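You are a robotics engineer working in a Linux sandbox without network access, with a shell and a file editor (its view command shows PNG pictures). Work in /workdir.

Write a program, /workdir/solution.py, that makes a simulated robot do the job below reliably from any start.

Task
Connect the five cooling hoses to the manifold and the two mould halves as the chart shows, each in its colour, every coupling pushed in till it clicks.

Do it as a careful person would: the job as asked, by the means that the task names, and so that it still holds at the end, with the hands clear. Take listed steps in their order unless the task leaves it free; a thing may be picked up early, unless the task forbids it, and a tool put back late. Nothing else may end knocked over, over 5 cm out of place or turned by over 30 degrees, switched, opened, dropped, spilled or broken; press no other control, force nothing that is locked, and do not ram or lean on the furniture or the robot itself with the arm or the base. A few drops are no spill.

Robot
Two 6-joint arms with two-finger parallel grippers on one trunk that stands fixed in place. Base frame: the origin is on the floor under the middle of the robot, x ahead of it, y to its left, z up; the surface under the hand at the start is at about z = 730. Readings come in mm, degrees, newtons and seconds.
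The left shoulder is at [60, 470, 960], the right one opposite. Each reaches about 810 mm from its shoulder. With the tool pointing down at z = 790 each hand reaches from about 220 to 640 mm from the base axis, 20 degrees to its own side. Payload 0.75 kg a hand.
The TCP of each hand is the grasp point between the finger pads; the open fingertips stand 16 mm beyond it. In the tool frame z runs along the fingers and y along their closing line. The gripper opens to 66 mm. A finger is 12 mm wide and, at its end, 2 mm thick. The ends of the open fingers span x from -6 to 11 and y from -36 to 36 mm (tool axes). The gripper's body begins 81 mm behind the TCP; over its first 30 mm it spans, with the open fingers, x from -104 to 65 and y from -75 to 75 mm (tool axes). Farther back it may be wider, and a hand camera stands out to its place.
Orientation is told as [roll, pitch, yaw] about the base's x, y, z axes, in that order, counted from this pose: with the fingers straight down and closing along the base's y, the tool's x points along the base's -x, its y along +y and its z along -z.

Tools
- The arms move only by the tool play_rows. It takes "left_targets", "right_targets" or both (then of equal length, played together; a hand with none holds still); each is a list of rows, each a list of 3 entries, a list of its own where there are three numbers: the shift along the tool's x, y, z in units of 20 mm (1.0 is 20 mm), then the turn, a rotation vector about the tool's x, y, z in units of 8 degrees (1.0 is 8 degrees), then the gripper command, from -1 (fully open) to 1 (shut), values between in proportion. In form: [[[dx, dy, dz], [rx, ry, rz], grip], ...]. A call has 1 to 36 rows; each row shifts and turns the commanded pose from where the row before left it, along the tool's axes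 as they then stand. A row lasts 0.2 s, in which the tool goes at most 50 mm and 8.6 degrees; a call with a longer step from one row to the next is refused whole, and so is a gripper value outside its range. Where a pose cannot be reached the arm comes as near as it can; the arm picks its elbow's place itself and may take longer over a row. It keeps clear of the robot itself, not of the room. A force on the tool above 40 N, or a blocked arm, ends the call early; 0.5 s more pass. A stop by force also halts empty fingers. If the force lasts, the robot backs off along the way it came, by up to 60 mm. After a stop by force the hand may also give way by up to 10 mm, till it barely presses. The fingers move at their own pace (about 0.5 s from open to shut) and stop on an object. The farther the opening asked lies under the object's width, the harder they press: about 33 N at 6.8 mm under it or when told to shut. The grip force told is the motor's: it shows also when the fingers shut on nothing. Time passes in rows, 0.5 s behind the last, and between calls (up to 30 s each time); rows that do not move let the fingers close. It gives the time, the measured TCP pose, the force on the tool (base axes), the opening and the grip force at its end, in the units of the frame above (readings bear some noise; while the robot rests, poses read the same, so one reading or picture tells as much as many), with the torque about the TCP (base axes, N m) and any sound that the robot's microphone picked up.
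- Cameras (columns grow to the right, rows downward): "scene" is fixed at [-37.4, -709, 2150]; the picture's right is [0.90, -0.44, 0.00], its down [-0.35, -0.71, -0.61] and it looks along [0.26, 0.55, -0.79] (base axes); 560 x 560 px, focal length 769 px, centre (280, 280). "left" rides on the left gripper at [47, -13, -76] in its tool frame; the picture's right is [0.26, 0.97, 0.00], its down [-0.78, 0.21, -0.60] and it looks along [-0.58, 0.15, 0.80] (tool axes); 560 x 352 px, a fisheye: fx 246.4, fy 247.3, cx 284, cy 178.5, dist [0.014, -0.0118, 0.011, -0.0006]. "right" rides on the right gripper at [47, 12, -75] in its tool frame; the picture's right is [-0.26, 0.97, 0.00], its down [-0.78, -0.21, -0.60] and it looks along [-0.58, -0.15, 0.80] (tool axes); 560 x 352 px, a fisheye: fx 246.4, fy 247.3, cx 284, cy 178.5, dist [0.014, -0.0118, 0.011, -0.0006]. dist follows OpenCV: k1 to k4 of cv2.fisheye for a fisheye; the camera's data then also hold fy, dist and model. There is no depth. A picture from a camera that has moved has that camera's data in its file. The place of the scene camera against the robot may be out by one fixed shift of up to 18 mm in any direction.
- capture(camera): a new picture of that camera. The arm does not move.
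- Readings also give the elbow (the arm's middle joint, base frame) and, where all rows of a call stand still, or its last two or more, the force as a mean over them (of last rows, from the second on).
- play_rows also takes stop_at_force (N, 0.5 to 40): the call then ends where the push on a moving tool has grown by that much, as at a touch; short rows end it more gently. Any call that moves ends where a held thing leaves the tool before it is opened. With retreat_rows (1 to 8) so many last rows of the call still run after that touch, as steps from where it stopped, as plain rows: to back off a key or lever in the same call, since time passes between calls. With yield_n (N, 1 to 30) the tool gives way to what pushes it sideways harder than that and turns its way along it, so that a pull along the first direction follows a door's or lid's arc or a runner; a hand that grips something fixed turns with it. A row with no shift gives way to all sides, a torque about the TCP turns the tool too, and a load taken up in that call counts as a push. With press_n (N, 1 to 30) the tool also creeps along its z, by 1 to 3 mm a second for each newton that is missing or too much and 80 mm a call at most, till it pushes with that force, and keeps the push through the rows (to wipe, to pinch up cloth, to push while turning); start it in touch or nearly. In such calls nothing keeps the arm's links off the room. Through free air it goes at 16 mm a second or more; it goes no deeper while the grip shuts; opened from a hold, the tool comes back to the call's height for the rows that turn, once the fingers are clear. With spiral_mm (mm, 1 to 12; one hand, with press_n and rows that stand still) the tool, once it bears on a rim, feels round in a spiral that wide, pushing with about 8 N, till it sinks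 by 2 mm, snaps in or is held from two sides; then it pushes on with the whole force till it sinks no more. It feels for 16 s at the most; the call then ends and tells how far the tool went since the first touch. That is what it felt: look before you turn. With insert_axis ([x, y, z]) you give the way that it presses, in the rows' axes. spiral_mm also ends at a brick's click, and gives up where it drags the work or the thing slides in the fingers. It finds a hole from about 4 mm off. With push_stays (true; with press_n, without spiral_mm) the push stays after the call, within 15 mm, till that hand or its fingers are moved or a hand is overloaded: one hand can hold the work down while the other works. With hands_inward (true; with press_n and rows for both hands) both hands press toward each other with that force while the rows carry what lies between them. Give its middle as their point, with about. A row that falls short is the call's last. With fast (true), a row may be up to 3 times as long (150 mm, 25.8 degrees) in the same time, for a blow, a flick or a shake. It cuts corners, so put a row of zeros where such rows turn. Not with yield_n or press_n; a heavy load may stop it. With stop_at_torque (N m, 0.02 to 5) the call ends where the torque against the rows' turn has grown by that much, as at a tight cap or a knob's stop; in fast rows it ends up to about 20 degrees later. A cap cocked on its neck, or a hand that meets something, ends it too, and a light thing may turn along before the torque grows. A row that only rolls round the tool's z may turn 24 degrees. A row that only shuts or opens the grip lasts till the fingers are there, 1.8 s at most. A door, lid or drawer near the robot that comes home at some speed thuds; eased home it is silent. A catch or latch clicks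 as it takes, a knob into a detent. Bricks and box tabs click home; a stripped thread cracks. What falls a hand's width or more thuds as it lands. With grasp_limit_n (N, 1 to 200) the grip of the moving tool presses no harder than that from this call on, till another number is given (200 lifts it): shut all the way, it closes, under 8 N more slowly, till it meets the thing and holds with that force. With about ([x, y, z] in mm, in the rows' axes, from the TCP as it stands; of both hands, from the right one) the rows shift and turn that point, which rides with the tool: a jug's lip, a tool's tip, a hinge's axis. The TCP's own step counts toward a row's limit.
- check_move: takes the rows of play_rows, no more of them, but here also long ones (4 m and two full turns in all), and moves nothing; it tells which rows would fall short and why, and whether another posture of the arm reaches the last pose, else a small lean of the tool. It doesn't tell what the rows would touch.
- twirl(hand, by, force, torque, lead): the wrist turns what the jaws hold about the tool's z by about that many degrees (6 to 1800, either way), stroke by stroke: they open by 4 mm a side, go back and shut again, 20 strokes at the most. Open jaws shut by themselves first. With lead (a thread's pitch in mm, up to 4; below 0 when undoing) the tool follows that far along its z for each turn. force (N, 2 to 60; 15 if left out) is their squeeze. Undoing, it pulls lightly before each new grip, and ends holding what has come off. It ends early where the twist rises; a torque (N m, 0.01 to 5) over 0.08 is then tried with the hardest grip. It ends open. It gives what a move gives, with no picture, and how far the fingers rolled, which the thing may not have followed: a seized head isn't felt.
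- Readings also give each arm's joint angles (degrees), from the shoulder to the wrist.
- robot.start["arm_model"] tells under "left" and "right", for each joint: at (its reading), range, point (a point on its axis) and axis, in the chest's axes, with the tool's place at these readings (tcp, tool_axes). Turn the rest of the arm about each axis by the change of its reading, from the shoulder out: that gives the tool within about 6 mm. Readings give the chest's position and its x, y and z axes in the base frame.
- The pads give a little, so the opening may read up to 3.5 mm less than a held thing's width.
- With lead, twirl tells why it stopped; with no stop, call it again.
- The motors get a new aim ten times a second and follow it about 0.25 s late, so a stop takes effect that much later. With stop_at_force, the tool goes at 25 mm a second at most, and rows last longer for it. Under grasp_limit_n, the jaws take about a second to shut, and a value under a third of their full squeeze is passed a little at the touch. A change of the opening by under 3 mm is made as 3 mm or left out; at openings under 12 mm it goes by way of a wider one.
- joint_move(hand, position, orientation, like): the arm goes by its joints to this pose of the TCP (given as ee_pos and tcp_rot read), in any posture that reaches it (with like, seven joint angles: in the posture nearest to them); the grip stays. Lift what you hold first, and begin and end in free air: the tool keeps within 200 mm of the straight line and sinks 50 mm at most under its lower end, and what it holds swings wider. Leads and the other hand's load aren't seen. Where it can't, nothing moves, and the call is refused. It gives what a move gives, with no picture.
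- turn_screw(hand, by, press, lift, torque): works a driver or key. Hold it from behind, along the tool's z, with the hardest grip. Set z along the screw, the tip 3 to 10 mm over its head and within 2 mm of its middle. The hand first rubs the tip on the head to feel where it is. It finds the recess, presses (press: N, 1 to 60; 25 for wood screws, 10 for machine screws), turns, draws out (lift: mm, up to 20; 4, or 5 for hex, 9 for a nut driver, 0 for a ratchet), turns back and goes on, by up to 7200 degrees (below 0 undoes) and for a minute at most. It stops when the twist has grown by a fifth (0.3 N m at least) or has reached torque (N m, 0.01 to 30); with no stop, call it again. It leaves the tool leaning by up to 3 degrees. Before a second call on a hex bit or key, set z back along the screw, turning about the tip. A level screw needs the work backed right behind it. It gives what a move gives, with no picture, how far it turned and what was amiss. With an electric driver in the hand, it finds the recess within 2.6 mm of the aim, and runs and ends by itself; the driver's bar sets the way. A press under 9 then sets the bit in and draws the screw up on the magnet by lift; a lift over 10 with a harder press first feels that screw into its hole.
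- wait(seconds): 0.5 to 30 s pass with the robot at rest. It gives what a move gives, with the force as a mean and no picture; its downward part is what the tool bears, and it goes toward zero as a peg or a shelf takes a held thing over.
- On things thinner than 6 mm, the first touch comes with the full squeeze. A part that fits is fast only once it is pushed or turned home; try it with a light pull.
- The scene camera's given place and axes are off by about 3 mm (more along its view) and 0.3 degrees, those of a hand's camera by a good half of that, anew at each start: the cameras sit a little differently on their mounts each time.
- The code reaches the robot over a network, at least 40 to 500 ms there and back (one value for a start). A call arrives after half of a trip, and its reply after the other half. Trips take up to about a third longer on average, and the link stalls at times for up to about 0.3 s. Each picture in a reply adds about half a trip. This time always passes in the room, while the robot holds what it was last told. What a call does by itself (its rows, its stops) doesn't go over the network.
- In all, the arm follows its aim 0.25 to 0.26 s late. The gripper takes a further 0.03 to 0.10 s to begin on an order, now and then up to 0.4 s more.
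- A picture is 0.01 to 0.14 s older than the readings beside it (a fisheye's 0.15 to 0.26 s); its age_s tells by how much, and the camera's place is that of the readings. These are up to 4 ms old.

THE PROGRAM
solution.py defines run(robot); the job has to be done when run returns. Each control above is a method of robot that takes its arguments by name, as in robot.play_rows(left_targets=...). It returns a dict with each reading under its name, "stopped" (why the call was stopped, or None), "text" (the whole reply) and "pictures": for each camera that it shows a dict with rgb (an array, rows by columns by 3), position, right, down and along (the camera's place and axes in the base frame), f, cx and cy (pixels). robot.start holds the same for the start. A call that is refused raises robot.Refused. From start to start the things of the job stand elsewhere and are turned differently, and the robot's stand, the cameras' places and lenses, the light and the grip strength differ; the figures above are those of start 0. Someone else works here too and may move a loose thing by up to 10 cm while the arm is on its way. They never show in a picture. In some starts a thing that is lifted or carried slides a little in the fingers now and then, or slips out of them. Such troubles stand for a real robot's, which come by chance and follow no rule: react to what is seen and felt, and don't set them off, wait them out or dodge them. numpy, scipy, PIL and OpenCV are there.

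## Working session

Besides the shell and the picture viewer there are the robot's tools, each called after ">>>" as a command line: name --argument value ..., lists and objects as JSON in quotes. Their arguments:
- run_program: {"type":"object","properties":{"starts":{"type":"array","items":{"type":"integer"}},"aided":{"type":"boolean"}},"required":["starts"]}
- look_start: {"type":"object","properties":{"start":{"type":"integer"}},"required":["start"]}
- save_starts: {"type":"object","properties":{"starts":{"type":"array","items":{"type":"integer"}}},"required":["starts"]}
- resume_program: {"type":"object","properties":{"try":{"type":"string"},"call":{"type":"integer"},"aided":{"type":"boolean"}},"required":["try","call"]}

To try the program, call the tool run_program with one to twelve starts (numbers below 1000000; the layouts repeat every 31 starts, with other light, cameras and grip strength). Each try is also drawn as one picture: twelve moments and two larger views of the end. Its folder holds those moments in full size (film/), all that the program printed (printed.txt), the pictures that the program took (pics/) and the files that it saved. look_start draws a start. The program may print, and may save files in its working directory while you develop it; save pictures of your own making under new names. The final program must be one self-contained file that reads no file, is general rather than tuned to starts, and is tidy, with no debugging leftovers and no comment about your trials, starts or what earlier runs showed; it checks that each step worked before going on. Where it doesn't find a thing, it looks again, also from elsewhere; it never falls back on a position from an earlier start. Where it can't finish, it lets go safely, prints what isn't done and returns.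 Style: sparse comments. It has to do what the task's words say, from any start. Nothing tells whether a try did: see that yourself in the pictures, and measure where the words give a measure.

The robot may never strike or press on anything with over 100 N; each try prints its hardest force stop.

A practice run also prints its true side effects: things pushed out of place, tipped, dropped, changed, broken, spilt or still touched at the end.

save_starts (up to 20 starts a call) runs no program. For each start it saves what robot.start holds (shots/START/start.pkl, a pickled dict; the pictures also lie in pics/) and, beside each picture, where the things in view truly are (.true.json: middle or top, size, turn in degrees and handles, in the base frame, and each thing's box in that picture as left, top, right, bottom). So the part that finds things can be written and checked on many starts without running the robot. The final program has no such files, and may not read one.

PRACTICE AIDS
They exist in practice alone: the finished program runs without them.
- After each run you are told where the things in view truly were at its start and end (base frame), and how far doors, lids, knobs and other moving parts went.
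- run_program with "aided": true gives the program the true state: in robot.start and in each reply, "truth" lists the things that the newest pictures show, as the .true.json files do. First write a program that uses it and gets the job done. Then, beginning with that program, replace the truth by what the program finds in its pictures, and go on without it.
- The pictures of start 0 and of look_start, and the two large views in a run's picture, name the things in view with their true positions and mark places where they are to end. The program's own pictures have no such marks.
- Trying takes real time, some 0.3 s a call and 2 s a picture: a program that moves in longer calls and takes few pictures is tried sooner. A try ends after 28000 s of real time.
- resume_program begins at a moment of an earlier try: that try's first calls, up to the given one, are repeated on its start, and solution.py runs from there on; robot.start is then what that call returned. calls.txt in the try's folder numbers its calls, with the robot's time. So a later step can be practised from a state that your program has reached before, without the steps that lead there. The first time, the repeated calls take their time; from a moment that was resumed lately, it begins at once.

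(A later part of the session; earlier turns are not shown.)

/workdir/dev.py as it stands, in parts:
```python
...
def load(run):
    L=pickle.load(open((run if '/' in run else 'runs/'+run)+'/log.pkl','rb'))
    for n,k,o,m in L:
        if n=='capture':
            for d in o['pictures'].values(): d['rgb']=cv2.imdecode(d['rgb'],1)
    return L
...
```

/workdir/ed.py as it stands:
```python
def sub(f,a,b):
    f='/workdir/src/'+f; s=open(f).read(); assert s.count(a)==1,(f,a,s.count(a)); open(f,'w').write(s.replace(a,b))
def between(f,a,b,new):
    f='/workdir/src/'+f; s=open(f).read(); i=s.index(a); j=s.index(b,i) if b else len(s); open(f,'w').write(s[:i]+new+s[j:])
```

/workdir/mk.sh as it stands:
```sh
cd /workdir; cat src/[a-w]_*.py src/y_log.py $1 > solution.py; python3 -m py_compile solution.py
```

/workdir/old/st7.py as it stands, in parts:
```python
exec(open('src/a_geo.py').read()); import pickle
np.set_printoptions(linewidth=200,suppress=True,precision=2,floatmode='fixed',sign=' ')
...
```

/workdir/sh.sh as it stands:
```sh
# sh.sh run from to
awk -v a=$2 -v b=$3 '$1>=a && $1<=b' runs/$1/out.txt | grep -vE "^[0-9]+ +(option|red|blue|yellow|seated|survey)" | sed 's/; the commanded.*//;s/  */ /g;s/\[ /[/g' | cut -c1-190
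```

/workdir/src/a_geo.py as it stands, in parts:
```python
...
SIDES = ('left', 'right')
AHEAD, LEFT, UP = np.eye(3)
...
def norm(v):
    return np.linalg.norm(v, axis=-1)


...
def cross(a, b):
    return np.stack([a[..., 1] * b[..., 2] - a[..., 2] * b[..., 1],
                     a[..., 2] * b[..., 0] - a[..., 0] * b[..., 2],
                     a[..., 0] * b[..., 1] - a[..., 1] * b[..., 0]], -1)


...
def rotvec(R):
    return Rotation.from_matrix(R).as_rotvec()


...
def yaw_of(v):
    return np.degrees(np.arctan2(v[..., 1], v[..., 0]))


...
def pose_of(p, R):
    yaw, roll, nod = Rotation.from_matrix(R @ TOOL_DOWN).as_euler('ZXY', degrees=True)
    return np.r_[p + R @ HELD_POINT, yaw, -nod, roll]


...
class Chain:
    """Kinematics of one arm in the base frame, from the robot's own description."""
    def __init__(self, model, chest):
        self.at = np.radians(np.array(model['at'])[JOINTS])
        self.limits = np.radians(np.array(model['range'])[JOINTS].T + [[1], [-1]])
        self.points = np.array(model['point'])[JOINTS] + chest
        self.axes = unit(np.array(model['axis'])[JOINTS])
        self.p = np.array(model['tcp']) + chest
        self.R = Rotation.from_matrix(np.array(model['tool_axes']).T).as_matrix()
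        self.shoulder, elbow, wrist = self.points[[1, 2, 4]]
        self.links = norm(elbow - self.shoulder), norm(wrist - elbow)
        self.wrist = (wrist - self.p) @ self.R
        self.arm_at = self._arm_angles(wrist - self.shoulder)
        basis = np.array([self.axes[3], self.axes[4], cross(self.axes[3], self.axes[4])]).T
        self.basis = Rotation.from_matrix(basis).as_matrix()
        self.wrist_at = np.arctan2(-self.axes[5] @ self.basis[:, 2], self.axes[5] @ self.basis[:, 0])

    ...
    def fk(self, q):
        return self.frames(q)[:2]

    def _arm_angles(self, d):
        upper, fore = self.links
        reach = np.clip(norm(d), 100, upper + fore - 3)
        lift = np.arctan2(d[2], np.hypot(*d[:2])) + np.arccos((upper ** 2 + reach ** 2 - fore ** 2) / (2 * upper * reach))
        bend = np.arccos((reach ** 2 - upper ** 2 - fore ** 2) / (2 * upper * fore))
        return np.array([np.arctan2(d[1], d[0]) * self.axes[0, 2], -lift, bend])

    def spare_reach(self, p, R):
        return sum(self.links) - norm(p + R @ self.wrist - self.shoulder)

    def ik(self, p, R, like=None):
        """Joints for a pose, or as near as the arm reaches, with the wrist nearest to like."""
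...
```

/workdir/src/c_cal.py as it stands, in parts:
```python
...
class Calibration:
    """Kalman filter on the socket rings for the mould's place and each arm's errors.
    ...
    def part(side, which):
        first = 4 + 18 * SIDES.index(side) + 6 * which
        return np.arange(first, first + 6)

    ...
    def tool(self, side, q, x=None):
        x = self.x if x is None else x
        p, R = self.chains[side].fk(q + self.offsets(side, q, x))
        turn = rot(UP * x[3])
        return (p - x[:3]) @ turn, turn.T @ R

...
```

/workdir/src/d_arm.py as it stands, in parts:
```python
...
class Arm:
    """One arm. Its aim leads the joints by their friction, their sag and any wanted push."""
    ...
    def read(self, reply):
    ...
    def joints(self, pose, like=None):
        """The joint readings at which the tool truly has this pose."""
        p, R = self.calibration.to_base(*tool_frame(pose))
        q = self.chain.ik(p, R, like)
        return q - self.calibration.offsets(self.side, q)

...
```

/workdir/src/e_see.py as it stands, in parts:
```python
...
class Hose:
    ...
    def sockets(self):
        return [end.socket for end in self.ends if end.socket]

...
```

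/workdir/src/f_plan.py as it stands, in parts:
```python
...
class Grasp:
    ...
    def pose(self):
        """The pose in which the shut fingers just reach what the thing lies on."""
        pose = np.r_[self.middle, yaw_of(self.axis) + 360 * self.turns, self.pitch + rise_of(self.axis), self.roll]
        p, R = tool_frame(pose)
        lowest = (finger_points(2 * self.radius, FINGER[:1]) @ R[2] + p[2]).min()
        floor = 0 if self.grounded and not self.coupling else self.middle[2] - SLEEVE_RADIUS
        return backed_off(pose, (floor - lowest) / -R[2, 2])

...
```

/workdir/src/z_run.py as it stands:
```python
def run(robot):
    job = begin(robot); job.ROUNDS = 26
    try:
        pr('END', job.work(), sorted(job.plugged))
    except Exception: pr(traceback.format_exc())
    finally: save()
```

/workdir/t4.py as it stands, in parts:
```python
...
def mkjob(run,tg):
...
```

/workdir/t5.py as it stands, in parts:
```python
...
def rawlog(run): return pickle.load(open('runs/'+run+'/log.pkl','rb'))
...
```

View /workdir/v/a.png

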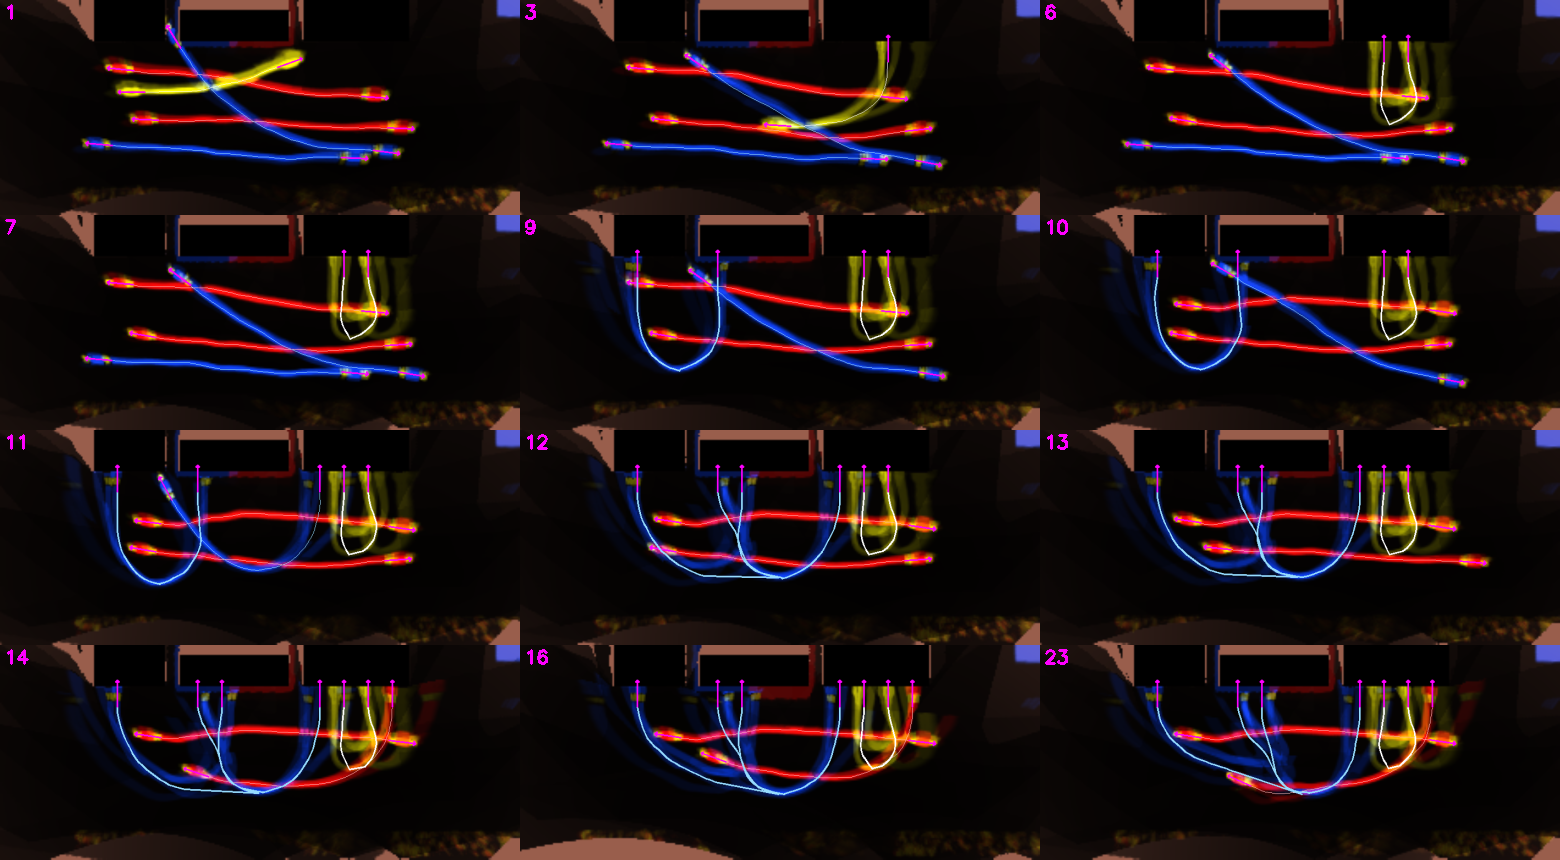

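```bash
cd /workdir; sh sh.sh 029_start68 627 790 | cut -c1-200
```

```text
627 PLUG red F right [-102.4 -518.9 15.6 -94.9 -1. 0. ] 30.0 cpu 204
632 hover [-102. -521.4 15.6] [0.8 1.2 -0.4] -93 -26 m 1.06 TRUE [-1.3 -3.6 -2.7] tilt 65
634 hover [-102. -521.5 15.6] [-0. -0. -0.] -93 -26 m 1.06 TRUE [-1.4 -3.6 -2.7] tilt 65
639 down 5.0 [2.5 3.7 5.9 -0.1 0.1 0. ] [1.4 0.3 2.2]
640 down 2.0 [2.7 4.4 4.3 -0.2 0. -0.1] [1.2 2.1 -0.5]
641 down -1.0 [3.9 4.8 3.9 -0.4 -0.2 0. ] [0.2 0.6 0.8]
643 shut 14.3 [7.4 8.2 4.8 -0.5 -0.4 0.1] [-2. -2.3 2.2]
644 carry 0 [1.3 2. -2.8] [4.4 6.1 -3.6] 14.3
645 carry 1 [2. 2.1 3.2] [-5.6 -8. -0.2] 14.3
646 carry 2 [2.2 4.3 -1.6] [3.8 8. -3.3] 14.3
647 carry 3 [2.5 3.1 0. ] [3.7 6.7 -3.4] 13.9
649 held [-13.3 -0.1 18. ] from [-12.7 -0. 17.8] ang [4.5 20.5] 20 m 0.72 ['F', '4'] now [-40.7 12.4 -4.7] TRUE [0.9 -0. 0.2] tilt 93
651 rings ['C', 'F', '4'] [-23.3 6.5 -1.1]
654 near [-0.7 2.7 -0.3]
655 touch [0. 5.7 -1.4] [-8.6 -6.7 1.8]
656 push 6 [1. 8.3 0. ] [-12.1 -4.8 3.1]
657 push 10 [2. 12.8 -2.1] [-15.7 -6.8 3.2]
658 missed -1.533579831542985
661 held [-14. -0.8 18.3] from [-12.7 -0. 17.8] ang [-1.4 9.4] 20 m 0.99 ['F', '4'] now [-42.7 4.9 -5.7] TRUE [-2. -1.7 1.1] tilt 98
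663 rings ['F', '4'] [-22.5 6.7 3.6]
666 near [-1.2 2.2 1. ]
667 touch [-0. 5.2 -0.8] [-9.8 -6.1 2.4]
668 push 6 [0.4 4.6 -1.6] [-14.3 -7.6 2. ]
669 push 10 [1.3 6.4 -3.9] [-16.5 -7.4 3.3]
670 missed -1.5230942305094815
673 held [-14.5 -1.1 18.4] from [-12.7 -0. 17.8] ang [-2. 0.5] 20 m 0.90 ['F', '4'] now [-42.2 8.2 -4. ] TRUE [-2.8 -1.5 2.9] tilt 95
675 rings ['F', '4'] [-21.4 5.4 4.2]
678 near [-2. 4.3 2.1]
679 touch [1. 5.1 2.5] [-8.3 -5.4 1. ]
680 push 6 [1.3 5.9 0.3] [-12.1 -4.2 1.7]
681 push 10 [2. 6.4 -4.7] [-21.1 -11.3 2. ]
682 missed -2.1298035354687705
685 held [-12.9 -0.6 17.6] from [-12.7 -0. 17.8] ang [-1.8 -7.2] 20 m 0.84 ['F', '4'] now [-45.5 8.2 -3.9] TRUE [-0.4 -2.1 5.1] tilt 98
686 SETBACK the coupling sits badly in the fingers
695 seats 1 [-12. -1.2 0. ] 1.05 A [-12. -0.5 -0.1] 1.05 B [-12.1 -1.1 -0. ] 1.06
698 seats 1 [-12.6 -0.2 -0.1] 1.05 3 [-13.1 -1.4 0. ] 1.06
701 seats D [-12. -0.2 -0. ] 1.05 E [-12.1 -1.5 -0. ] 1.05
713 PLUG red F right [-96.2 -559.6 11.4 -85.4 4.6 0. ] 30.0 cpu 214
718 hover [-95.4 -562.9 10.8] [0.5 0.5 -1. ] -86 -16 m 1.06 TRUE [-1. -2.9 -1. ] tilt 74
720 hover [-95.6 -562.5 12.2] [-0.2 0.4 1.4] -86 -16 m 1.06 TRUE [-0.7 -3.3 -2.4] tilt 74
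725 down 5.0 [3.4 5.5 8.8 0.1 -0.3 0.3] [0.6 0.4 2. ]
726 down 2.0 [3.6 5.4 5.2 0.2 -0.3 0.4] [0.5 1.2 2.1]
727 down -1.0 [3.9 4.6 1.5 0.2 -0.2 0.3] [-2.3 -0.9 2.3]
728 down -4.0 [3.6 5.2 -0.9 0.1 -0.4 0.2] [1. 0.8 2.4]
729 shut 14.3 [3.4 5. -1.3 0.1 -0.4 0.2] [2. 1.7 3.1]
730 carry 0 [3.5 2.4 -1.5] [2. 1.1 -4.3] 14.3
731 carry 1 [1. 3.1 3.2] [-5. -7.3 0.5] 14.3
732 carry 2 [2.7 4.4 -0.7] [3.5 7. -3.5] 14.3
733 carry 3 [2.2 2.6 0.1] [3.5 6.3 -4.1] 14.3
735 held [-8.7 -0.1 12.9] from [-8.5 -0. 12.8] ang [1.2 19.9] 20 m 1.06 ['F', '4'] now [-41.1 11.4 -6.4] TRUE [1.9 -0.2 -1.1] tilt 91
737 rings ['C', 'F', '4'] [-23.2 5.3 -1.3]
740 near [-1.4 4.5 -0.6]
741 touch [-1.2 5.9 -1.1] [-1.3 2.2 -1. ]
742 push 6 [-0.8 5.6 -1.3] [-13.9 -7. 2.2]
743 push 10 [-0.2 8. -4.8] [-18.6 -9.3 3.6]
744 missed 1.5161417689415548
747 held [-9.2 -0.3 13. ] from [-8.5 -0. 12.8] ang [-0.8 12.1] 20 m 1.02 ['F', '4'] now [-42.1 7.3 -4.6] TRUE [1. -1.1 0.2] tilt 97
749 rings ['C', 'F', '4'] [-21. 5.6 2.2]
752 near [-1.9 4.6 2. ]
753 touch [1.3 5.9 0.6] [-5.5 -4.3 1.4]
754 push 6 [1.7 5.6 0.1] [-12.5 -5.9 3.2]
755 push 10 [1.9 7.5 -3.3] [-18.9 -8.7 3.6]
756 missed 0.23938608105679182
759 held [-9.7 -0.6 13.2] from [-8.5 -0. 12.8] ang [-0.9 3.5] 20 m 0.91 ['F', '4'] now [-43.1 10.3 -5. ] TRUE [-0.1 -1.5 1.6] tilt 97
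761 rings ['C', 'F', '4'] [-20.2 3.6 2.9]
764 near [-0.7 1.7 1.9]
765 touch [0.9 2.7 0.8] [-8.2 -6.5 1.5]
766 push 6 [1.1 3.3 0.8] [-13.8 -7.8 2.3]
767 push 10 [2.4 4.8 -2.7] [-21. -11.1 2.3]
768 push 13 [3.5 5.1 -9. ] [-15.2 -4.2 1.1]
769 push 14 [6.3 1. -4.8] [-20.9 -10.6 -0.7]
770 push 17 [6.4 0.4 -4.1] [-21.7 -7.2 -2.7]
771 push 20 [8.1 -0.5 -3.2] [-21.4 -5. -4.3]
772 push 23 [10.1 -1.4 -2.4] [-25. -6.7 -5.7]
779 ferrule 0.0 [5.4 5. 4.2 0.1 0.5 0.4]
779 SETBACK the coupling did not click
784 seats 1 [-12.1 -1.3 0. ] 1.05 A [-12.4 -0.4 -0.1] 1.05 B [-12.4 -1. -0. ] 1.06
787 seats 1 [-12.5 -0.2 -0.1] 1.05 3 [-13. -1.4 0. ] 1.06
790 seats D [-11.8 -0.1 -0. ] 1.05 E [-11.8 -1.7 -0. ] 1.05 F [1.3 2.5 0.2] 0.02
790 RESEAT F [-12. -500. 46.] cpu 217
```

```bash
cd /workdir; sh sh.sh 029_start68 838 1035 | cut -c1-200
```

```text
838 PLUG red F right [-35.8 -527.3 9.5 -29.8 22.8 0. ] 30.0 cpu 236
841 hover [-30.5 -529.9 7.6] [1.9 -0.7 -2.2] -30 1 m 1.06 TRUE [-0.1 -1.3 -0.1] tilt 90
843 hover [-29.5 -530.6 6.9] [0.9 -0.7 -0.6] -30 1 m 1.06 TRUE [-1. -0.7 0.5] tilt 90
848 down 5.0 [1.1 5.6 5.7 0.1 -0. -0. ] [-0.2 -0.1 2.9]
849 down 2.0 [2.8 5.2 5.2 0. -0.1 0.2] [2.8 4.8 -0.5]
850 SETBACK the fingers came down on something
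855 seats 1 [-12.3 -1.1 0. ] 1.05 A [-12.4 -0.2 -0.1] 1.05 B [-12.5 -0.8 -0. ] 1.06
858 seats 1 [-12.6 -0.1 -0.1] 1.05 3 [-13.1 -1.3 0. ] 1.06
861 seats D [-12.3 -0.1 -0. ] 1.05 E [-12.4 -1.5 -0. ] 1.05
873 PLUG red F right [-35.2 -525.1 10.4 -28.4 21.8 7. ] 30.0 cpu 245
876 hover [-29.1 -527.2 7.6] [2.1 -0.1 -2. ] -28 1 m 1.06 TRUE [-0.4 -2.1 -0.2] tilt 90
878 hover [-28. -527.9 7.5] [1.1 -0.7 -0.1] -28 1 m 1.06 TRUE [-1.5 -1.4 -0. ] tilt 90
883 down 5.0 [-0.5 3.7 4. 0.2 0. -0. ] [-0.8 -0.8 2.5]
884 down 2.0 [3. 3.5 2.6 0.1 -0.1 0.2] [-5.7 -5.9 1.3]
885 down -1.0 [4.9 5.9 1.5 0.5 0. 0.4] [3.5 4.1 -0.8]
887 shut 14.6 [7.3 9.8 1.5 0.5 -0.1 0.4] [-4.6 -6.7 2.3]
888 carry 0 [1.8 3.5 -3. ] [4.9 7.5 -3.7] 14.6
889 carry 1 [1.9 1.6 0.6] [0.2 0.6 -4.2] 14.6
890 carry 2 [3. 5.7 0.5] [3.8 7.5 -3.5] 14.6
891 carry 3 [2.7 4.1 2.1] [4.3 6.2 -3.7] 14.6
893 held [-0.9 -0.1 15.5] from [-3.8 0. 16.4] ang [0.5 19.6] 20 m 1.06 ['F', '4'] now [-45.3 10.1 -6.6] TRUE [1. -1.6 -0.4] tilt 89
895 rings ['C', 'F', '4'] [-22.3 4.6 -2.6]
898 near [-1.6 3.5 -0.3]
899 touch [0.5 4. -1.5] [-2. 1. -3.2]
900 push 6 [0.9 5.1 -1.4] [-16.1 -7.4 3.4]
901 push 10 [0.9 9.5 -3.9] [-18.3 -6.6 3.7]
902 missed 0.40486761419100925
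905 held [-0.2 -0.1 15.2] from [-3.8 0. 16.4] ang [-0. 17.5] 20 m 1.06 ['F', '4'] now [-44.1 8.2 -7. ] TRUE [1.1 -1.4 -0.3] tilt 91
907 rings ['C', 'F', '4'] [-21.2 5.7 2.7]
910 near [-0.1 4.5 1.5]
911 touch [-0.1 5.1 0.9] [0.4 3.3 -2.3]
912 push 6 [0.4 6. 0.8] [-14.2 -7.6 2.8]
913 push 10 [1.1 8.4 -0.6] [-18.1 -8. 4.5]
914 missed 0.47137210820888326
917 held [-0.5 -0.2 15.3] from [-3.8 0. 16.4] ang [-0.1 15. ] 20 m 1.06 ['F', '4'] now [-43. 8.3 -8.1] TRUE [-0. -1.3 -0.4] tilt 91
919 rings ['C', 'F', '4'] [-20.1 5.9 2.6]
922 near [-1.3 3.6 2.7]
923 touch [0.5 4.1 2.4] [-2.5 -2.1 -1.2]
924 push 6 [0.9 4. 1.1] [-13.3 -6.7 1.8]
925 push 10 [1. 6.5 -0.7] [-18.2 -8. 3. ]
926 missed 0.07413006141599376
929 held [-0.9 -0.2 15.4] from [-3.8 0. 16.4] ang [-0.4 11.3] 20 m 1.06 ['F', '4'] now [-42.4 10.1 -7.5] TRUE [-0.1 -1.2 0.8] tilt 92
931 rings ['C', 'F', '4'] [-22.1 4.4 3.7]
934 near [-0.8 2.3 -3.4]
935 touch [0.7 4.6 -2.8] [-6.3 -4.1 0.9]
936 push 6 [1.1 4.4 -2.9] [-14.5 -7.6 2.5]
937 push 10 [1.4 6.2 -4.7] [-18.1 -7.4 4.7]
938 missed -0.23988093008231476
941 held [-0.3 -0.3 15.2] from [-3.8 0. 16.4] ang [-0.2 8.5] 20 m 1.06 ['F', '4'] now [-44.7 9.2 -7. ] TRUE [-0. -1.1 0.2] tilt 91
943 rings ['C', 'F', '4'] [-20.5 4.9 2. ]
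946 near [-2.5 4.8 -1.3]
947 touch [0.3 8. -0.9] [-7.5 -5.8 1.1]
948 push 6 [-0.1 7.9 -1.5] [-15.2 -7.8 2.9]
949 push 10 [0.4 10.8 -2.8] [-19.5 -9.9 4.6]
950 missed -0.6991393266991289
953 held [-0.1 -0.4 15.1] from [-3.8 0. 16.4] ang [-0.3 5.2] 20 m 1.06 ['F', '4'] now [-43.8 8.7 -7. ] TRUE [-0.3 -1.8 0.6] tilt 92
954 SETBACK the coupling sits badly in the fingers
960 seats 1 [-12.1 -1. -0. ] 1.05 A [-12.3 -0. -0.1] 1.05 B [-12.3 -0.6 0. ] 1.06
963 seats 1 [-12.6 0.3 -0.1] 1.05 3 [-13. -0.9 0. ] 1.06
966 seats D [-11.6 -0.6 -0. ] 1.05 E [-11.7 -1.9 0. ] 1.06
978 PLUG red F right [-80.2 -571.1 8.9 -42.6 20.4 0. ] 30.0 cpu 255
981 hover [-78.7 -571.7 8. ] [1.5 -0.6 -1.2] -43 0 m 1.07 TRUE [-0. -1.6 -0.8] tilt 90
983 hover [-78.2 -571.9 7.2] [0.6 -0.2 -0.8] -43 1 m 1.06 TRUE [-0.6 -1.3 -0. ] tilt 90
988 down 5.0 [2.3 6.6 7.8 -0. -0. 0.6] [1. 1.1 2.2]
989 down 2.0 [3.4 4.3 5.3 -0.5 -0. 0.4] [-1.1 -1.3 2.8]
990 down -1.0 [3.7 4.4 1.8 -0.3 -0. 0.8] [0.4 1.1 2.3]
991 down -4.0 [4.6 3.4 -0.1 -0.6 0.2 0.3] [-0.4 2.3 6.9]
992 down -7.0 [4.7 3.8 -0.1 -0.4 0.1 0.4] [-3.8 -0.5 12. ]
994 shut 14.3 [8.9 7.3 2.7 -1. 0. 0.7] [-2.6 -4.4 2.4]
995 carry 0 [3.5 1.3 -0.4] [4.7 6.1 -3.6] 14.3
996 carry 1 [1.9 3.1 0.3] [0.7 0.5 -4.7] 14.3
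997 carry 2 [2.1 6. 0.9] [4.4 6.3 -3.1] 14.3
998 carry 3 [1.6 1.7 2. ] [-4.2 -4.8 0.1] 14.3
1000 held [1.6 -0.1 13.3] from [0. 0. 13.7] ang [0.4 19.8] 20 m 1.06 ['F', '4'] now [-44.7 8.8 -10.7] TRUE [1.3 -1.4 -1.8] tilt 89
1002 rings ['C', 'F', '4'] [-19.7 7.8 2.9]
1005 near [-3.4 4.2 0.8]
1006 touch [-0.6 6.2 -1.2] [-7.3 -4.5 1.9]
1007 push 6 [-0.3 7. -0.6] [-14.3 -7.3 2.8]
1008 push 10 [-0.6 10.7 -4.2] [-21.8 -10.4 5. ]
1009 missed 1.0682794498549917
1012 held [1.9 0.2 13.2] from [0. 0. 13.7] ang [-0.3 15.6] 20 m 1.06 ['F', '4'] now [-43.3 9.8 -6.9] TRUE [1.6 -1.2 -1.5] tilt 93
1014 rings ['C', 'F', '4'] [-20.7 5.1 3.6]
1017 near [-1.3 5.2 0.9]
1018 touch [-0.4 6.4 0.3] [2. 3.8 -2.2]
1019 push 6 [0. 5.9 1.1] [-13.5 -5.7 3.3]
1020 push 10 [0.1 8.7 -0.3] [-19.5 -10.5 4.5]
1021 missed 1.1511821611208222
1024 held [1.9 -0. 13.2] from [0. 0. 13.7] ang [-0.3 14. ] 20 m 1.06 ['F', '4'] now [-42.5 8.3 -7.7] TRUE [0.8 -1.2 -1.8] tilt 91
1026 rings ['C', 'F', '4'] [-20.6 6.3 3.5]
1029 near [0.1 5.2 4.7]
1030 touch [0.2 2.7 -0.7] [-3.4 -4. 0.8]
1031 push 6 [5.1 0.4 0.5] [-9.7 -5. 0.6]
1032 push 10 [9.7 0.6 0.5] [-16.5 -7.4 5.3]
1033 push 14 [11.3 -0. -2. ] [-18.6 -7.5 4.9]
1034 push 17 [11.9 -0. -2.6] [-22.6 -9.5 1.6]
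1035 push 20 [12.7 -0.1 -2.7] [-26.3 -12.1 0.9]
```

```bash
cd /workdir; cat > /tmp/c1.py <<'E'
exec(open('t5.py').read().split("if __name__")[0])
for run in sys.argv[1:]:
    L=rawlog(run); st=L[0][2]
    cal=Calibration({h:Chain(st['arm_model'][h],np.array(st['chest position'])) for h in SIDES})
    E={s:[] for s in SIDES}
    for i in range(40,len(L),3):
        if L[i][0]=='capture': continue
        vars(cal).update(L[i][3]['cal'])
        for s in SIDES:
            a=Arm(s,cal,L[i][2]); p=a.pose()
            if p[2]>100: continue
            q=a.joints(p,a.q); e=pose_of(*cal.tool(s,q))-p
            E[s].append(norm(e[:3]))
            if run=='029_start68' and i in range(640,670) and s=='right': print(i,e,np.degrees(cal.x[cal.part(s,0)]),np.degrees(cal.x[cal.part(s,1)]), np.degrees(a.q), 'sag',np.degrees(L[i][3]['arms'][s]['sag']), a.spare_reach(p))
    print(run,*['%s med %.2f p90 %.2f max %.2f'%(s,np.median(E[s]),np.percentile(E[s],90),max(E[s])) for s in SIDES])
E
python3 /tmp/c1.py 029_start68 029_start54 029_start50 029_start46 029_start67
```

```text
640 [ 2.7  3.3 -0.   0.  -0.  -0. ] [ 0.6 -0.2 -0.1 -1.4 -0.3 -2.7] [0. 0. 0. 0. 0. 0.] [ 49.7  39.5  90.5   6.3  46.  142.5] sag [ 0.  -0.  -0.2 -0.2  0.4  0.5] 139.07228813130246
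643 [ 2.7  3.2 -0.   0.  -0.  -0. ] [ 0.6 -0.2 -0.1 -1.4 -0.3 -2.7] [0. 0. 0. 0. 0. 0.] [ 49.5  40.1  89.2   6.5  46.3 142.5] sag [ 0.  -0.  -0.2 -0.2  0.4  0.5] 134.71786287089077
646 [ 2.1  3.4  0.4 -0.  -0.  -0. ] [ 0.6 -0.2 -0.1 -1.4 -0.3 -2.7] [0. 0. 0. 0. 0. 0.] [ 59.2  36.1  85.3 -22.6  59.4 108.2] sag [ 0.1  0.  -0.5 -0.4  0.3  0.2] 121.88187018790973
652 [ 2.6  3.5  0.  -0.  -0.  -0. ] [ 0.6 -0.2 -0.2 -1.4 -0.2 -2.6] [-0.   0.1 -0.  -0.  -0.   0. ] [ 53.6  37.9  90.8 -20.5  36.9  78.9] sag [-0.   0.1 -0.5  0.   0.4  0. ] 139.59558844648996
655 [ 2.6  3.3  0.  -0.  -0.  -0. ] [ 0.6 -0.2 -0.2 -1.4 -0.2 -2.6] [-0.   0.1 -0.  -0.  -0.   0. ] [ 52.4  39.3  88.3 -19.   37.6  75.5] sag [ 0.   0.  -0.4 -0.2  0.2 -0.1] 131.27907069953056
658 [ 2.4  3.3  0.1 -0.  -0.  -0. ] [ 0.6 -0.2 -0.2 -1.4 -0.2 -2.6] [-0.   0.1 -0.  -0.  -0.   0. ] [ 53.   41.1  85.3 -18.8  39.1  75. ] sag [ 0.   0.  -0.4 -0.2  0.2 -0.1] 121.59041817443415
664 [ 2.7  3.1  0.1 -0.  -0.  -0. ] [ 0.7 -0.2 -0.1 -1.4 -0.2 -2.5] [-0.   0.1 -0.   0.  -0.   0. ] [48.8 38.9 86.  -1.  43.  52.7] sag [ 0.1 -0.  -0.1 -0.4 -0.1 -0. ] 123.9911802772234
667 [ 2.6  3.   0.2 -0.  -0.   0. ] [ 0.7 -0.2 -0.1 -1.4 -0.2 -2.5] [-0.   0.1 -0.   0.  -0.   0. ] [47.9 40.8 82.5 -0.5 45.2 50.9] sag [ 0.1  0.2 -0.8 -0.5  0.7  0.3] 113.0009899316342
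029_start68 left med 0.06 p90 0.12 max 0.17 right med 4.11 p90 4.37 max 4.56
029_start54 left med 0.05 p90 0.07 max 0.11 right med 0.05 p90 0.09 max 0.20
029_start50 left med 0.02 p90 0.05 max 0.18 right med 0.07 p90 0.10 max 0.11
029_start46 left med 0.06 p90 0.09 max 0.10 right med 0.03 p90 0.09 max 0.20
029_start67 left med 0.04 p90 0.15 max 0.16 right med 0.03 p90 0.08 max 0.09
```

```bash
cd /workdir; cat > /tmp/c2.py <<'E'
exec(open('t5.py').read().split("if __name__")[0])
L=rawlog('029_start68'); st=L[0][2]
np.set_printoptions(precision=4)
for h in SIDES:
    m=st['arm_model'][h]; print(h); 
    for k,v in m.items(): print(k,np.array(v))
    c=Chain(m,np.array(st['chest position'])); print(c.links, norm(c.points[4]-c.shoulder), c.wrist, c.wrist_at, np.degrees(c.arm_at))
    for q in (c.at,np.radians([49.7,39.5,90.5,6.3,46,142.5])):
        p,R=c.fk(q); print(np.degrees(c.ik(p,R,q)-q))
import glob
for f in sorted(glob.glob('shots/*/start.pkl')):
    st=pickle.load(open(f,'rb')); o=[]
    for h in SIDES:
        c=Chain(st['arm_model'][h],np.array(st['chest position'])); q=np.radians([49.7*(1 if h=='right' else -1),39.5,90.5,6.3,46,142.5]); p,R=c.fk(q); p2,R2=c.fk(c.ik(p,R,q)); o.append('%s %.2f %.2f at %s'%(h,norm(p-p2),np.degrees(norm(rotvec(R.T@R2))),np.round(np.degrees(c.at))))
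    print(f,*o)
E
python3 /tmp/c2.py
```

```text
left
at [ 18.09 -23.98   0.   105.9    0.03  99.03  18.02]
range [[-175.  175.]
 [-104.   70.]
 [   0.    0.]
 [   2.  178.]
 [-175.  175.]
 [-105.  126.]
 [-175.  175.]]
point [[ 60.  470.  -48. ]
 [ 60.  470.    0. ]
 [ 60.  470.    0. ]
 [ -4.2 491.  298.3]
 [184.  429.5 326.4]
 [278.1 398.7 340.5]
 [276.5 399.2 235.7]]
axis [[ 0.      0.     -1.    ]
 [ 0.3106  0.9505  0.    ]
 [ 0.      0.      0.    ]
 [ 0.3106  0.9505  0.    ]
 [-0.9411  0.3075 -0.1406]
 [ 0.3106  0.9505 -0.0004]
 [ 0.0158 -0.0047  0.9999]]
slides [False False False False False False False]
tcp [275.1 399.7 140.8]
tool_axes [[-0.9999  0.0004  0.015 ]
 [ 0.0005  1.      0.0047]
 [-0.015   0.0047 -0.9999]]
(np.float64(305.8521374782266), np.float64(299.98903313287974)) 410.5990136373929 [  -0.0044   -0.0606 -199.725 ] 1.7283426855296407 [  18.1033 -102.7589   94.6722]
[ 0.  0.  0. -0.  0.  0.]
[-0.0047  0.0137 -0.0306  0.0029  0.0193 -0.0056]
right
at [ 58.77  53.56   0.    21.33   0.1  106.57  58.28]
range [[-175.  175.]
 [-104.   70.]
 [   0.    0.]
 [   2.  178.]
 [-175.  175.]
 [-105.  126.]
 [-175.  175.]]
point [[  60.  -470.   -48.1]
 [  60.  -470.     0. ]
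 [  60.  -470.     0. ]
 [ 203.5 -233.4  130.3]
 [ 303.6  -68.3  182.4]
 [ 353.7   14.3  208.5]
 [ 352.1   12.1  103.8]]
axis [[ 0.      0.      1.    ]
 [-0.8551  0.5185  0.    ]
 [ 0.      0.      0.    ]
 [-0.8551  0.5185  0.    ]
 [ 0.5006  0.8255  0.2607]
 [-0.8553  0.5181  0.0016]
 [-0.0146 -0.0209 -0.9997]]
slides [False False False False False False False]
tcp [350.8  10.1   8.8]
tool_axes [[-0.9999 -0.008   0.0139]
 [-0.0083  0.9998 -0.0208]
 [-0.0138 -0.0209 -0.9997]]
(np.float64(305.8592813697175), np.float64(300.05094567423043)) 603.5548276668823 [  -0.1505    0.0226 -199.7652] 1.8599845054656496 [ 58.7656 -25.8588  11.4084]
[ 0.  0.  0. -0. -0. -0.]
[ 0.0004  0.6308 -1.2721 -0.0611  0.6402  0.0936]
shots/0/start.pkl left 0.07 0.00 at [24.  0. 92.  0. 89. 24.] right 0.07 0.00 at [ 58.  49.  30.   0. 102.  58.]
shots/1/start.pkl left 0.12 0.01 at [ 22. -22. 104.  -0.  99.  22.] right 0.07 0.00 at [ 58.  49.  31.   0. 102.  58.]
shots/10/start.pkl left 0.10 0.00 at [18.  8. 86. -0. 87. 18.] right 0.09 0.00 at [ 62.  28.  52.   0. 102.  62.]
shots/11/start.pkl left 0.05 0.01 at [ -0. -16. 113.  -0.  84.  -0.] right 0.01 0.00 at [ 64.  38.  38.   0. 105.  64.]
shots/12/start.pkl left 0.07 0.00 at [ 16.  -4. 106.   0.  79.  16.] right 0.07 0.00 at [ 56.  37.  45.   0. 100.  56.]
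shots/13/start.pkl left 0.11 0.00 at [ 8. -3. 90. -0. 94.  8.] right 0.01 0.00 at [ 66.  48.  32.  -0. 101.  66.]
shots/14/start.pkl left 0.11 0.00 at [30. -0. 89. -0. 92. 30.] right 0.07 0.00 at [57. 39. 48.  0. 94. 56.]
shots/15/start.pkl left 0.16 0.01 at [23.  2. 84.  0. 95. 23.] right 0.05 0.00 at [ 58.  48.  33.   0. 101.  58.]
shots/16/start.pkl left 0.07 0.00 at [ 22. -18. 115.  -0.  84.  22.] right 0.03 0.00 at [ 66.  46.  35.   0. 100.  65.]
shots/17/start.pkl left 0.14 0.00 at [ 12. -12. 103.   0.  90.  12.] right 0.03 0.01 at [ 59.  52.  25.   0. 105.  58.]
shots/18/start.pkl left 0.03 0.00 at [ 18.  -8. 102.  -0.  87.  18.] right 0.03 0.00 at [ 62.  27.  53.   0. 101.  62.]
shots/19/start.pkl left 0.03 0.00 at [38. -4. 93. -0. 92. 38.] right 22.29 0.00 at [ 59.  56.  16.   0. 109.  58.]
shots/2/start.pkl left 0.11 0.00 at [ 29. -12.  99.   0.  94.  29.] right 0.07 0.00 at [65. 40. 46.  0. 95. 64.]
shots/20/start.pkl left 0.12 0.00 at [ 31.  -2. 100.   0.  83.  31.] right 0.09 0.00 at [57. 40. 46.  0. 95. 57.]
shots/21/start.pkl left 0.03 0.00 at [24.  4. 85.  0. 92. 24.] right 0.08 0.00 at [ 64.  42.  28.   0. 112.  64.]
shots/22/start.pkl left 0.10 0.00 at [38. -5. 88. -0. 98. 37.] right 0.02 0.00 at [ 63.  31.  50.   0. 100.  62.]
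shots/23/start.pkl left 0.09 0.00 at [ 8. -6. 96. -0. 91.  8.] right 26.04 0.00 at [ 59.  57.  15.   0. 110.  58.]
shots/24/start.pkl left 0.13 0.00 at [30. -5. 90.  0. 97. 30.] right 0.03 0.00 at [ 63.  30.  52.   0. 100.  62.]
shots/25/start.pkl left 0.03 0.01 at [30.  0. 90. -0. 91. 30.] right 0.06 0.00 at [57. 41. 44.  0. 96. 57.]
shots/26/start.pkl left 0.11 0.00 at [23.  8. 88. -0. 86. 23.] right 0.12 0.00 at [55. 32. 60.  0. 89. 55.]
shots/27/start.pkl left 0.14 0.00 at [15.  7. 89. -0. 85. 15.] right 0.11 0.00 at [ 63.  34.  42.   0. 105.  63.]
shots/28/start.pkl left 0.14 0.00 at [31.  4. 97.  0. 80. 30.] right 0.03 0.00 at [57. 42. 44.  0. 96. 57.]
shots/29/start.pkl left 0.08 0.00 at [13.  1. 93. -0. 88. 13.] right 0.10 0.00 at [62. 26. 58.  0. 98. 62.]
shots/3/start.pkl left 0.03 0.00 at [16. -2. 98. -0. 85. 16.] right 0.11 0.00 at [ 56.  34.  46.   0. 101.  55.]
shots/30/start.pkl left 0.15 0.00 at [12.  4. 95.  0. 82. 12.] right 0.04 0.00 at [ 58.  49.  30.   0. 102.  58.]
shots/31/start.pkl left 0.10 0.00 at [25. -5. 88.  0. 98. 25.] right 0.04 0.00 at [ 63.  34.  45.   0. 102.  63.]
shots/32/start.pkl left 0.16 0.00 at [ 5. -8. 92.  0. 97.  5.] right 0.09 0.00 at [66. 45. 38.  0. 99. 65.]
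shots/33/start.pkl left 0.11 0.00 at [ 7. -3. 96.  0. 88.  7.] right 0.02 0.00 at [ 66.  48.  32.   0. 101.  66.]
shots/34/start.pkl left 0.05 0.01 at [ 37. -10.  93.  -0.  98.  36.] right 0.02 0.00 at [57. 39. 49.  0. 94. 56.]
shots/35/start.pkl left 0.10 0.00 at [ 23. -12. 114.   0.  79.  23.] right 0.13 0.00 at [ 57.  42.  38.   0. 101.  57.]
shots/36/start.pkl left 0.11 0.00 at [ 33.  -2. 104.  -0.  79.  33.] right 0.10 0.00 at [55. 32. 60.  0. 89. 55.]
shots/37/start.pkl left 0.15 0.00 at [  7. -13. 108.  -0.  86.   7.] right 0.07 0.00 at [ 65.  45.  33.   0. 103.  65.]
shots/38/start.pkl left 0.11 0.00 at [15.  3. 82.  0. 96. 14.] right 0.08 0.00 at [55. 31. 62.  0. 88. 55.]
shots/39/start.pkl left 0.10 0.00 at [20.  5. 89. -0. 87. 20.] right 0.09 0.00 at [56. 37. 46.  0. 98. 56.]
shots/4/start.pkl left 0.11 0.01 at [ 20. -21. 116.   0.  86.  20.] right 0.09 0.00 at [65. 43. 42.  0. 97. 65.]
shots/5/start.pkl left 0.16 0.00 at [27. -6. 92. -0. 95. 27.] right 0.13 0.00 at [ 57.  40.  41.   0. 101.  56.]
shots/6/start.pkl left 0.07 0.00 at [ 27. -10.  95.  -0.  97.  27.] right 0.04 0.00 at [65. 42. 44.  0. 96. 65.]
shots/7/start.pkl left 0.12 0.00 at [24. -3. 92. -0. 93. 23.] right 0.06 0.00 at [58. 44. 39.  0. 98. 57.]
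shots/8/start.pkl left 0.12 0.00 at [ 12.  -4. 107.  -0.  79.  12.] right 0.04 0.00 at [56. 35. 51.  0. 95. 55.]
shots/9/start.pkl left 0.14 0.00 at [  0. -14. 102.   0.  93.   0.] right 0.07 0.00 at [ 64.  37.  37.   0. 107.  63.]
```

```bash
cd /workdir; cp -r src old/src_0410; python3 - <<'E'
exec(open('/workdir/ed.py').read())
sub('a_geo.py',"""        self.links = norm(elbow - self.shoulder), norm(wrist - elbow)
        self.wrist = (wrist - self.p) @ self.R
        self.arm_at = self._arm_angles(wrist - self.shoulder)
""","""        links, forward = np.array([elbow - self.shoulder, wrist - elbow]), cross(self.axes[1], UP)
        lifts = np.arctan2(links[:, 2], links @ forward)
        self.links = norm(links)
        self.wrist = (wrist - self.p) @ self.R
        self.arm_at = np.array([np.radians(yaw_of(forward)) * self.axes[0, 2], -lifts[0], lifts[0] - lifts[1]])
""")
E
sh mk.sh src/z_run.py; cat dev.py | head -20; python3 /tmp/c2.py | grep shots | awk '{printf "%s %s %s | ", $3,$4,$0}' | grep -oE "(left|right) [0-9.]+ [0-9.]+" | sort -k2 -n -r | head -5; python3 /tmp/c1.py 029_start68 | tail -1
cat > /tmp/c3.py <<'E'
exec(open('t4.py').read().split("if __name__=='__main__':\n  ims")[0])
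for a in sys.argv[1:]:
    job=mkjob(*a.split(':'))
    for h in job.hoses:
        if len(h.sockets())==2: print(h.sockets(), ' '.join('%.0f/%.0f/%.0f'%tuple(p) for p in h.line[::3]))
E
python3 /tmp/c3.py 029_start67:9 029_start50:9 029_start69:9 2>&1 | cut -c1-250
```

```text
import glob,pickle,sys,time
for f in sorted(glob.glob('/workdir/src/[a-w]_*.py')): exec(compile(open(f).read(),f,'exec'))
from mont import mont
np.set_printoptions(linewidth=200,suppress=True,precision=1)
def told(o,h): return np.array(o[h+'_ee_pos']),Rotation.from_euler('xyz',o[h+'_tcp_rot'],degrees=True).as_matrix()@TOOL_DOWN
def old_views(run):
    L=pickle.load(open(run+'/log.pkl','rb')); st=L[0][2]
    K={h:Chain(st['arm_model'][h],np.array(st['chest position'])) for h in SIDES}; cal=Calibration(K); out=[]
    for e in L:
        n,k,o=e[:3]
        if n!='capture': last=o; continue
        h=k['camera']
        if h=='scene': continue
        q=K[h].ik(*told(last,h),np.radians(np.array(last[h+'_joint angles'])[JOINTS]))
        v=View(o['pictures'][h],told(last,h),last[h+'_gripper_width']); v.rgb=o['pictures'][h]['rgb']; v.side=h; v.q=q; v.truth=o.get('truth')
        v.before=cal.place(v,h,q).project(cal.RINGS)
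        v.seen=cal.observe(v,h,q); out.append(v)
    return cal,out
def overlay(v):
    im=v.rgb[...,::-1].copy(); cs,_=cv2.findContours(v.free.astype(np.uint8),cv2.RETR_LIST,cv2.CHAIN_APPROX_NONE); cv2.drawContours(im,cs,-1,(0,255,0),1)
right 0.16 0.00
left 0.16 0.01
left 0.15 0.00
left 0.14 0.00
right 0.13 0.00
029_start68 left med 0.08 p90 0.11 max 0.15 right med 0.08 p90 0.12 max 0.25
   red True [-152.3  -16.    10.4] 106 m1.06 [ -60.1 -474.6    7.7] -86 m0.60 
   blue True [-225.9   26.9   10.9] 88 m1.06 [-233.5 -439.     7.9] -91 m1.06 
['4', 'F'] -36/-278/46 -66/-279/46 -95/-283/42 -123/-295/38 -147/-310/29 -169/-329/25 -180/-357/21 -184/-386/17 -181/-404/22 -172/-433/27 -154/-456/31 -130/-474/35 -104/-487/39 -75/-496/43 -46/-500/46
['2', 'C'] -36/-190/46 -66/-190/42 -95/-196/38 -123/-202/29 -149/-214/21 -171/-232/13 -189/-256/10 -200/-284/10 -191/-304/9 -181/-331/13 -158/-351/17 -132/-363/23 -105/-368/34 -75/-371/40 -46/-369/45
['D', 'E'] -36/-412/46 -65/-408/42 -95/-403/38 -124/-407/35 -146/-426/35 -130/-453/39 -104/-467/39 -74/-467/40 -46/-458/45
   red True [-40.4 -21.4   9.9] 91 m0.95 [ -42.9 -487.1   10.4] -92 m0.69 
['B', '3'] -36/-44/46 -66/-44/43 -94/-50/36 -122/-58/28 -148/-70/20 -171/-89/16 -186/-115/11 -194/-143/7 -191/-162/14 -179/-188/21 -160/-210/28 -134/-224/32 -105/-231/36 -76/-234/40 -46/-234/45
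['A', '1'] -36/0/46 -66/-0/45 -96/-0/40 -125/-3/36 -154/-9/32 -179/-25/28 -198/-47/24 -210/-75/20 -201/-94/18 -186/-119/20 -162/-136/24 -134/-146/28 -105/-146/35 -76/-146/40 -46/-146/45
['2', 'C'] -36/-190/46 -66/-190/42 -95/-192/36 -123/-198/28 -149/-211/20 -171/-230/16 -187/-254/7 -198/-281/4 -190/-302/4 -178/-328/5 -157/-349/13 -132/-362/21 -104/-366/32 -76/-368/40 -46/-368/45
['D', 'E'] -36/-412/46 -65/-409/42 -95/-403/38 -124/-407/35 -146/-426/35 -131/-453/39 -105/-465/43 -75/-464/46 -46/-457/46
   red True B 0 m1.00 [-158.  -406.1    9.2] -81 m1.06 
   blue True [-185.8   17.     9.5] 90 m1.06 [-179.5 -447.8    9.5] -91 m0.59 
['4', 'F'] -36/-278/46 -66/-280/42 -95/-287/38 -121/-300/32 -145/-315/24 -164/-338/20 -177/-365/18 -186/-393/18 -182/-414/18 -171/-441/22 -155/-466/27 -131/-483/31 -105/-495/36 -76/-499/43 -46/-500/46
['2', 'C'] -36/-190/46 -66/-190/42 -95/-194/38 -124/-200/33 -152/-211/29 -173/-232/25 -192/-255/22 -201/-283/22 -195/-303/22 -180/-329/22 -160/-350/27 -134/-364/31 -105/-368/36 -76/-368/43 -46/-368/46
['D', 'E'] -36/-412/46 -65/-407/43 -94/-401/39 -124/-404/39 -148/-422/39 -131/-451/39 -105/-465/43 -75/-464/46 -46/-457/46
```

```bash
cd /workdir; python3 t4.py 029_start68:1 029_start68:2 029_start54:14 029_start54:21 029_start54:22 029_start54:23 2>&1 | cut -c1-220; ls runs/029_start68 runs/029_start68/film; ls shots/6 shots/6/pics
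```

```text
== 029_start68:1
   red True [-172.  -343.    11.5] -100 m1.06 [-83.1 118.8   4.9] 82 m1.06 
   red True [ -41.  -463.5    9.6] -90 m1.06 [-34.5   2.1   6.7] 96 m1.06 
   blue False [-162.5  108.     7.5] 119 m1.05 [  45.1 -216.4  171.9]
   blue True [-182.3 -433.    11.1] -87 m1.06 [-204.1   34.3    7.6] 92 m1.06 
   yellow True [ -77.6 -392.7    9.2] -95 m1.06 [-66.9 -97.    6.2] 95 m1.05 
SHIFT blue 1 left False [ -37.2 -125.8   69.5  -58.7   40.     0. ] 22.0 by [-219.  -174.1  175.   -58.7    0.     0. ] 175.0 to [-165.  -145.    30.   -73.7    0.     0. ] 
time 1.2
== 029_start68:2
   red True [ -41.  -464.2    9.8] -91 m1.06 [-39.1  -0.6   9.6] 95 m1.06 
   red True [-228.7  114.3   11.4] 92 m1.06 [-179.2 -347.4   11. ] -77 m1.06 
   blue True [-182.2 -434.5   10.8] -86 m1.06 [-208.5   29.6   11.4] 94 m1.06 
   blue False [-206.7   45.2   11.7]
   yellow True [ -79.1 -393.5    9.5] -96 m1.07 [-71.7 -98.2   9.2] 93 m1.07 
  option yellow [('E', ('left', 4.7), 0.0), ('D', ('left', 4.0), inf)] covers 1.0 riders 0 cost 4.3
PLUG yellow E left [ -78.8 -389.1   10.3  -95.6   22.2    7. ] 30.0 
time 1.1
== 029_start54:14
   red True F 0 m1.00 [-155.5 -143.4    9.5] 72 m0.78 
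   red True [-88.7 -55.4   9.5] 82 m1.06 [-100.  -518.2   12.1] -98 m1.06 
  option red [('4', ('left', 1.1), 0.0)] covers 0.8 riders 0 cost 5.6
PLUG red 4 left [-156.7 -147.2    9.2   72.1   21.5    0. ] 30.0 
time 0.5
== 029_start54:21
   red True F 0 m1.00 [-140.5 -158.7    9.6] 66 m0.65 
   red True [-87.9 -55.    9.2] 82 m1.06 [-100.  -518.3   11.7] -98 m1.06 
  option red [('4', ('left', 3.5), 0.0)] covers 0.8 riders 0 cost 5.6
PLUG red 4 left [-142.4 -162.6   10.4   65.9   20.9   -7. ] 25.0 
time 0.3
== 029_start54:22
   red True F 0 m1.00 [-140.6 -159.6   16. ] 59 m1.03 
   red True [-100.  -518.2   11.5] -98 m1.06 [-88.5 -55.2   9.7] 82 m1.06 
  option red [('4', ('left', 2.5), 0.0)] covers 0.8 riders 0 cost 5.6
PLUG red 4 left [-142.5 -162.7   17.4   59.1   -5.5    7. ] 25.0 
time 0.4
== 029_start54:23
   red True F 0 m1.00 [-170.2 -149.1   12.2] 65 m1.06 
   red True [ -99.9 -518.2   11.3] -99 m1.06 [-88.3 -55.3   9.4] 82 m1.06 
  option red [('4', ('left', 11.9), 0.0)] covers 0.8 riders 0 cost 5.7
PLUG red 4 left [-171.8 -152.6   12.9   65.5    5.8   -7. ] 21.0 
time 0.3
runs/029_start68:
calls.txt
film
film.png
log.pkl
out.txt
pics
printed.txt
solution.py
top01.png
top02.png
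top03.png
top04.png
top05.png
top06.png
top07.png
top08.png
top09.png
top10.png
top11.png
top12.png
top13.png
top14.png
top15.png
top16.png
top17.png
top18.png
top19.png
top20.png
top21.png
top22.png
top23.png
top24.png
top25.png

runs/029_start68/film:
00_0s.png
01_53s.png
02_120s.png
03_170s.png
04_294s.png
05_444s.png
06_678s.png
07_926s.png
08_1152s.png
09_1347s.png
10_1666s.png
11_1945s.png
shots/6:
pics
start.pkl

shots/6/pics:
000_left.json
000_left.png
000_left.true.json
000_right.json
000_right.png
000_right.true.json
000_scene.json
000_scene.png
000_scene.true.json
```

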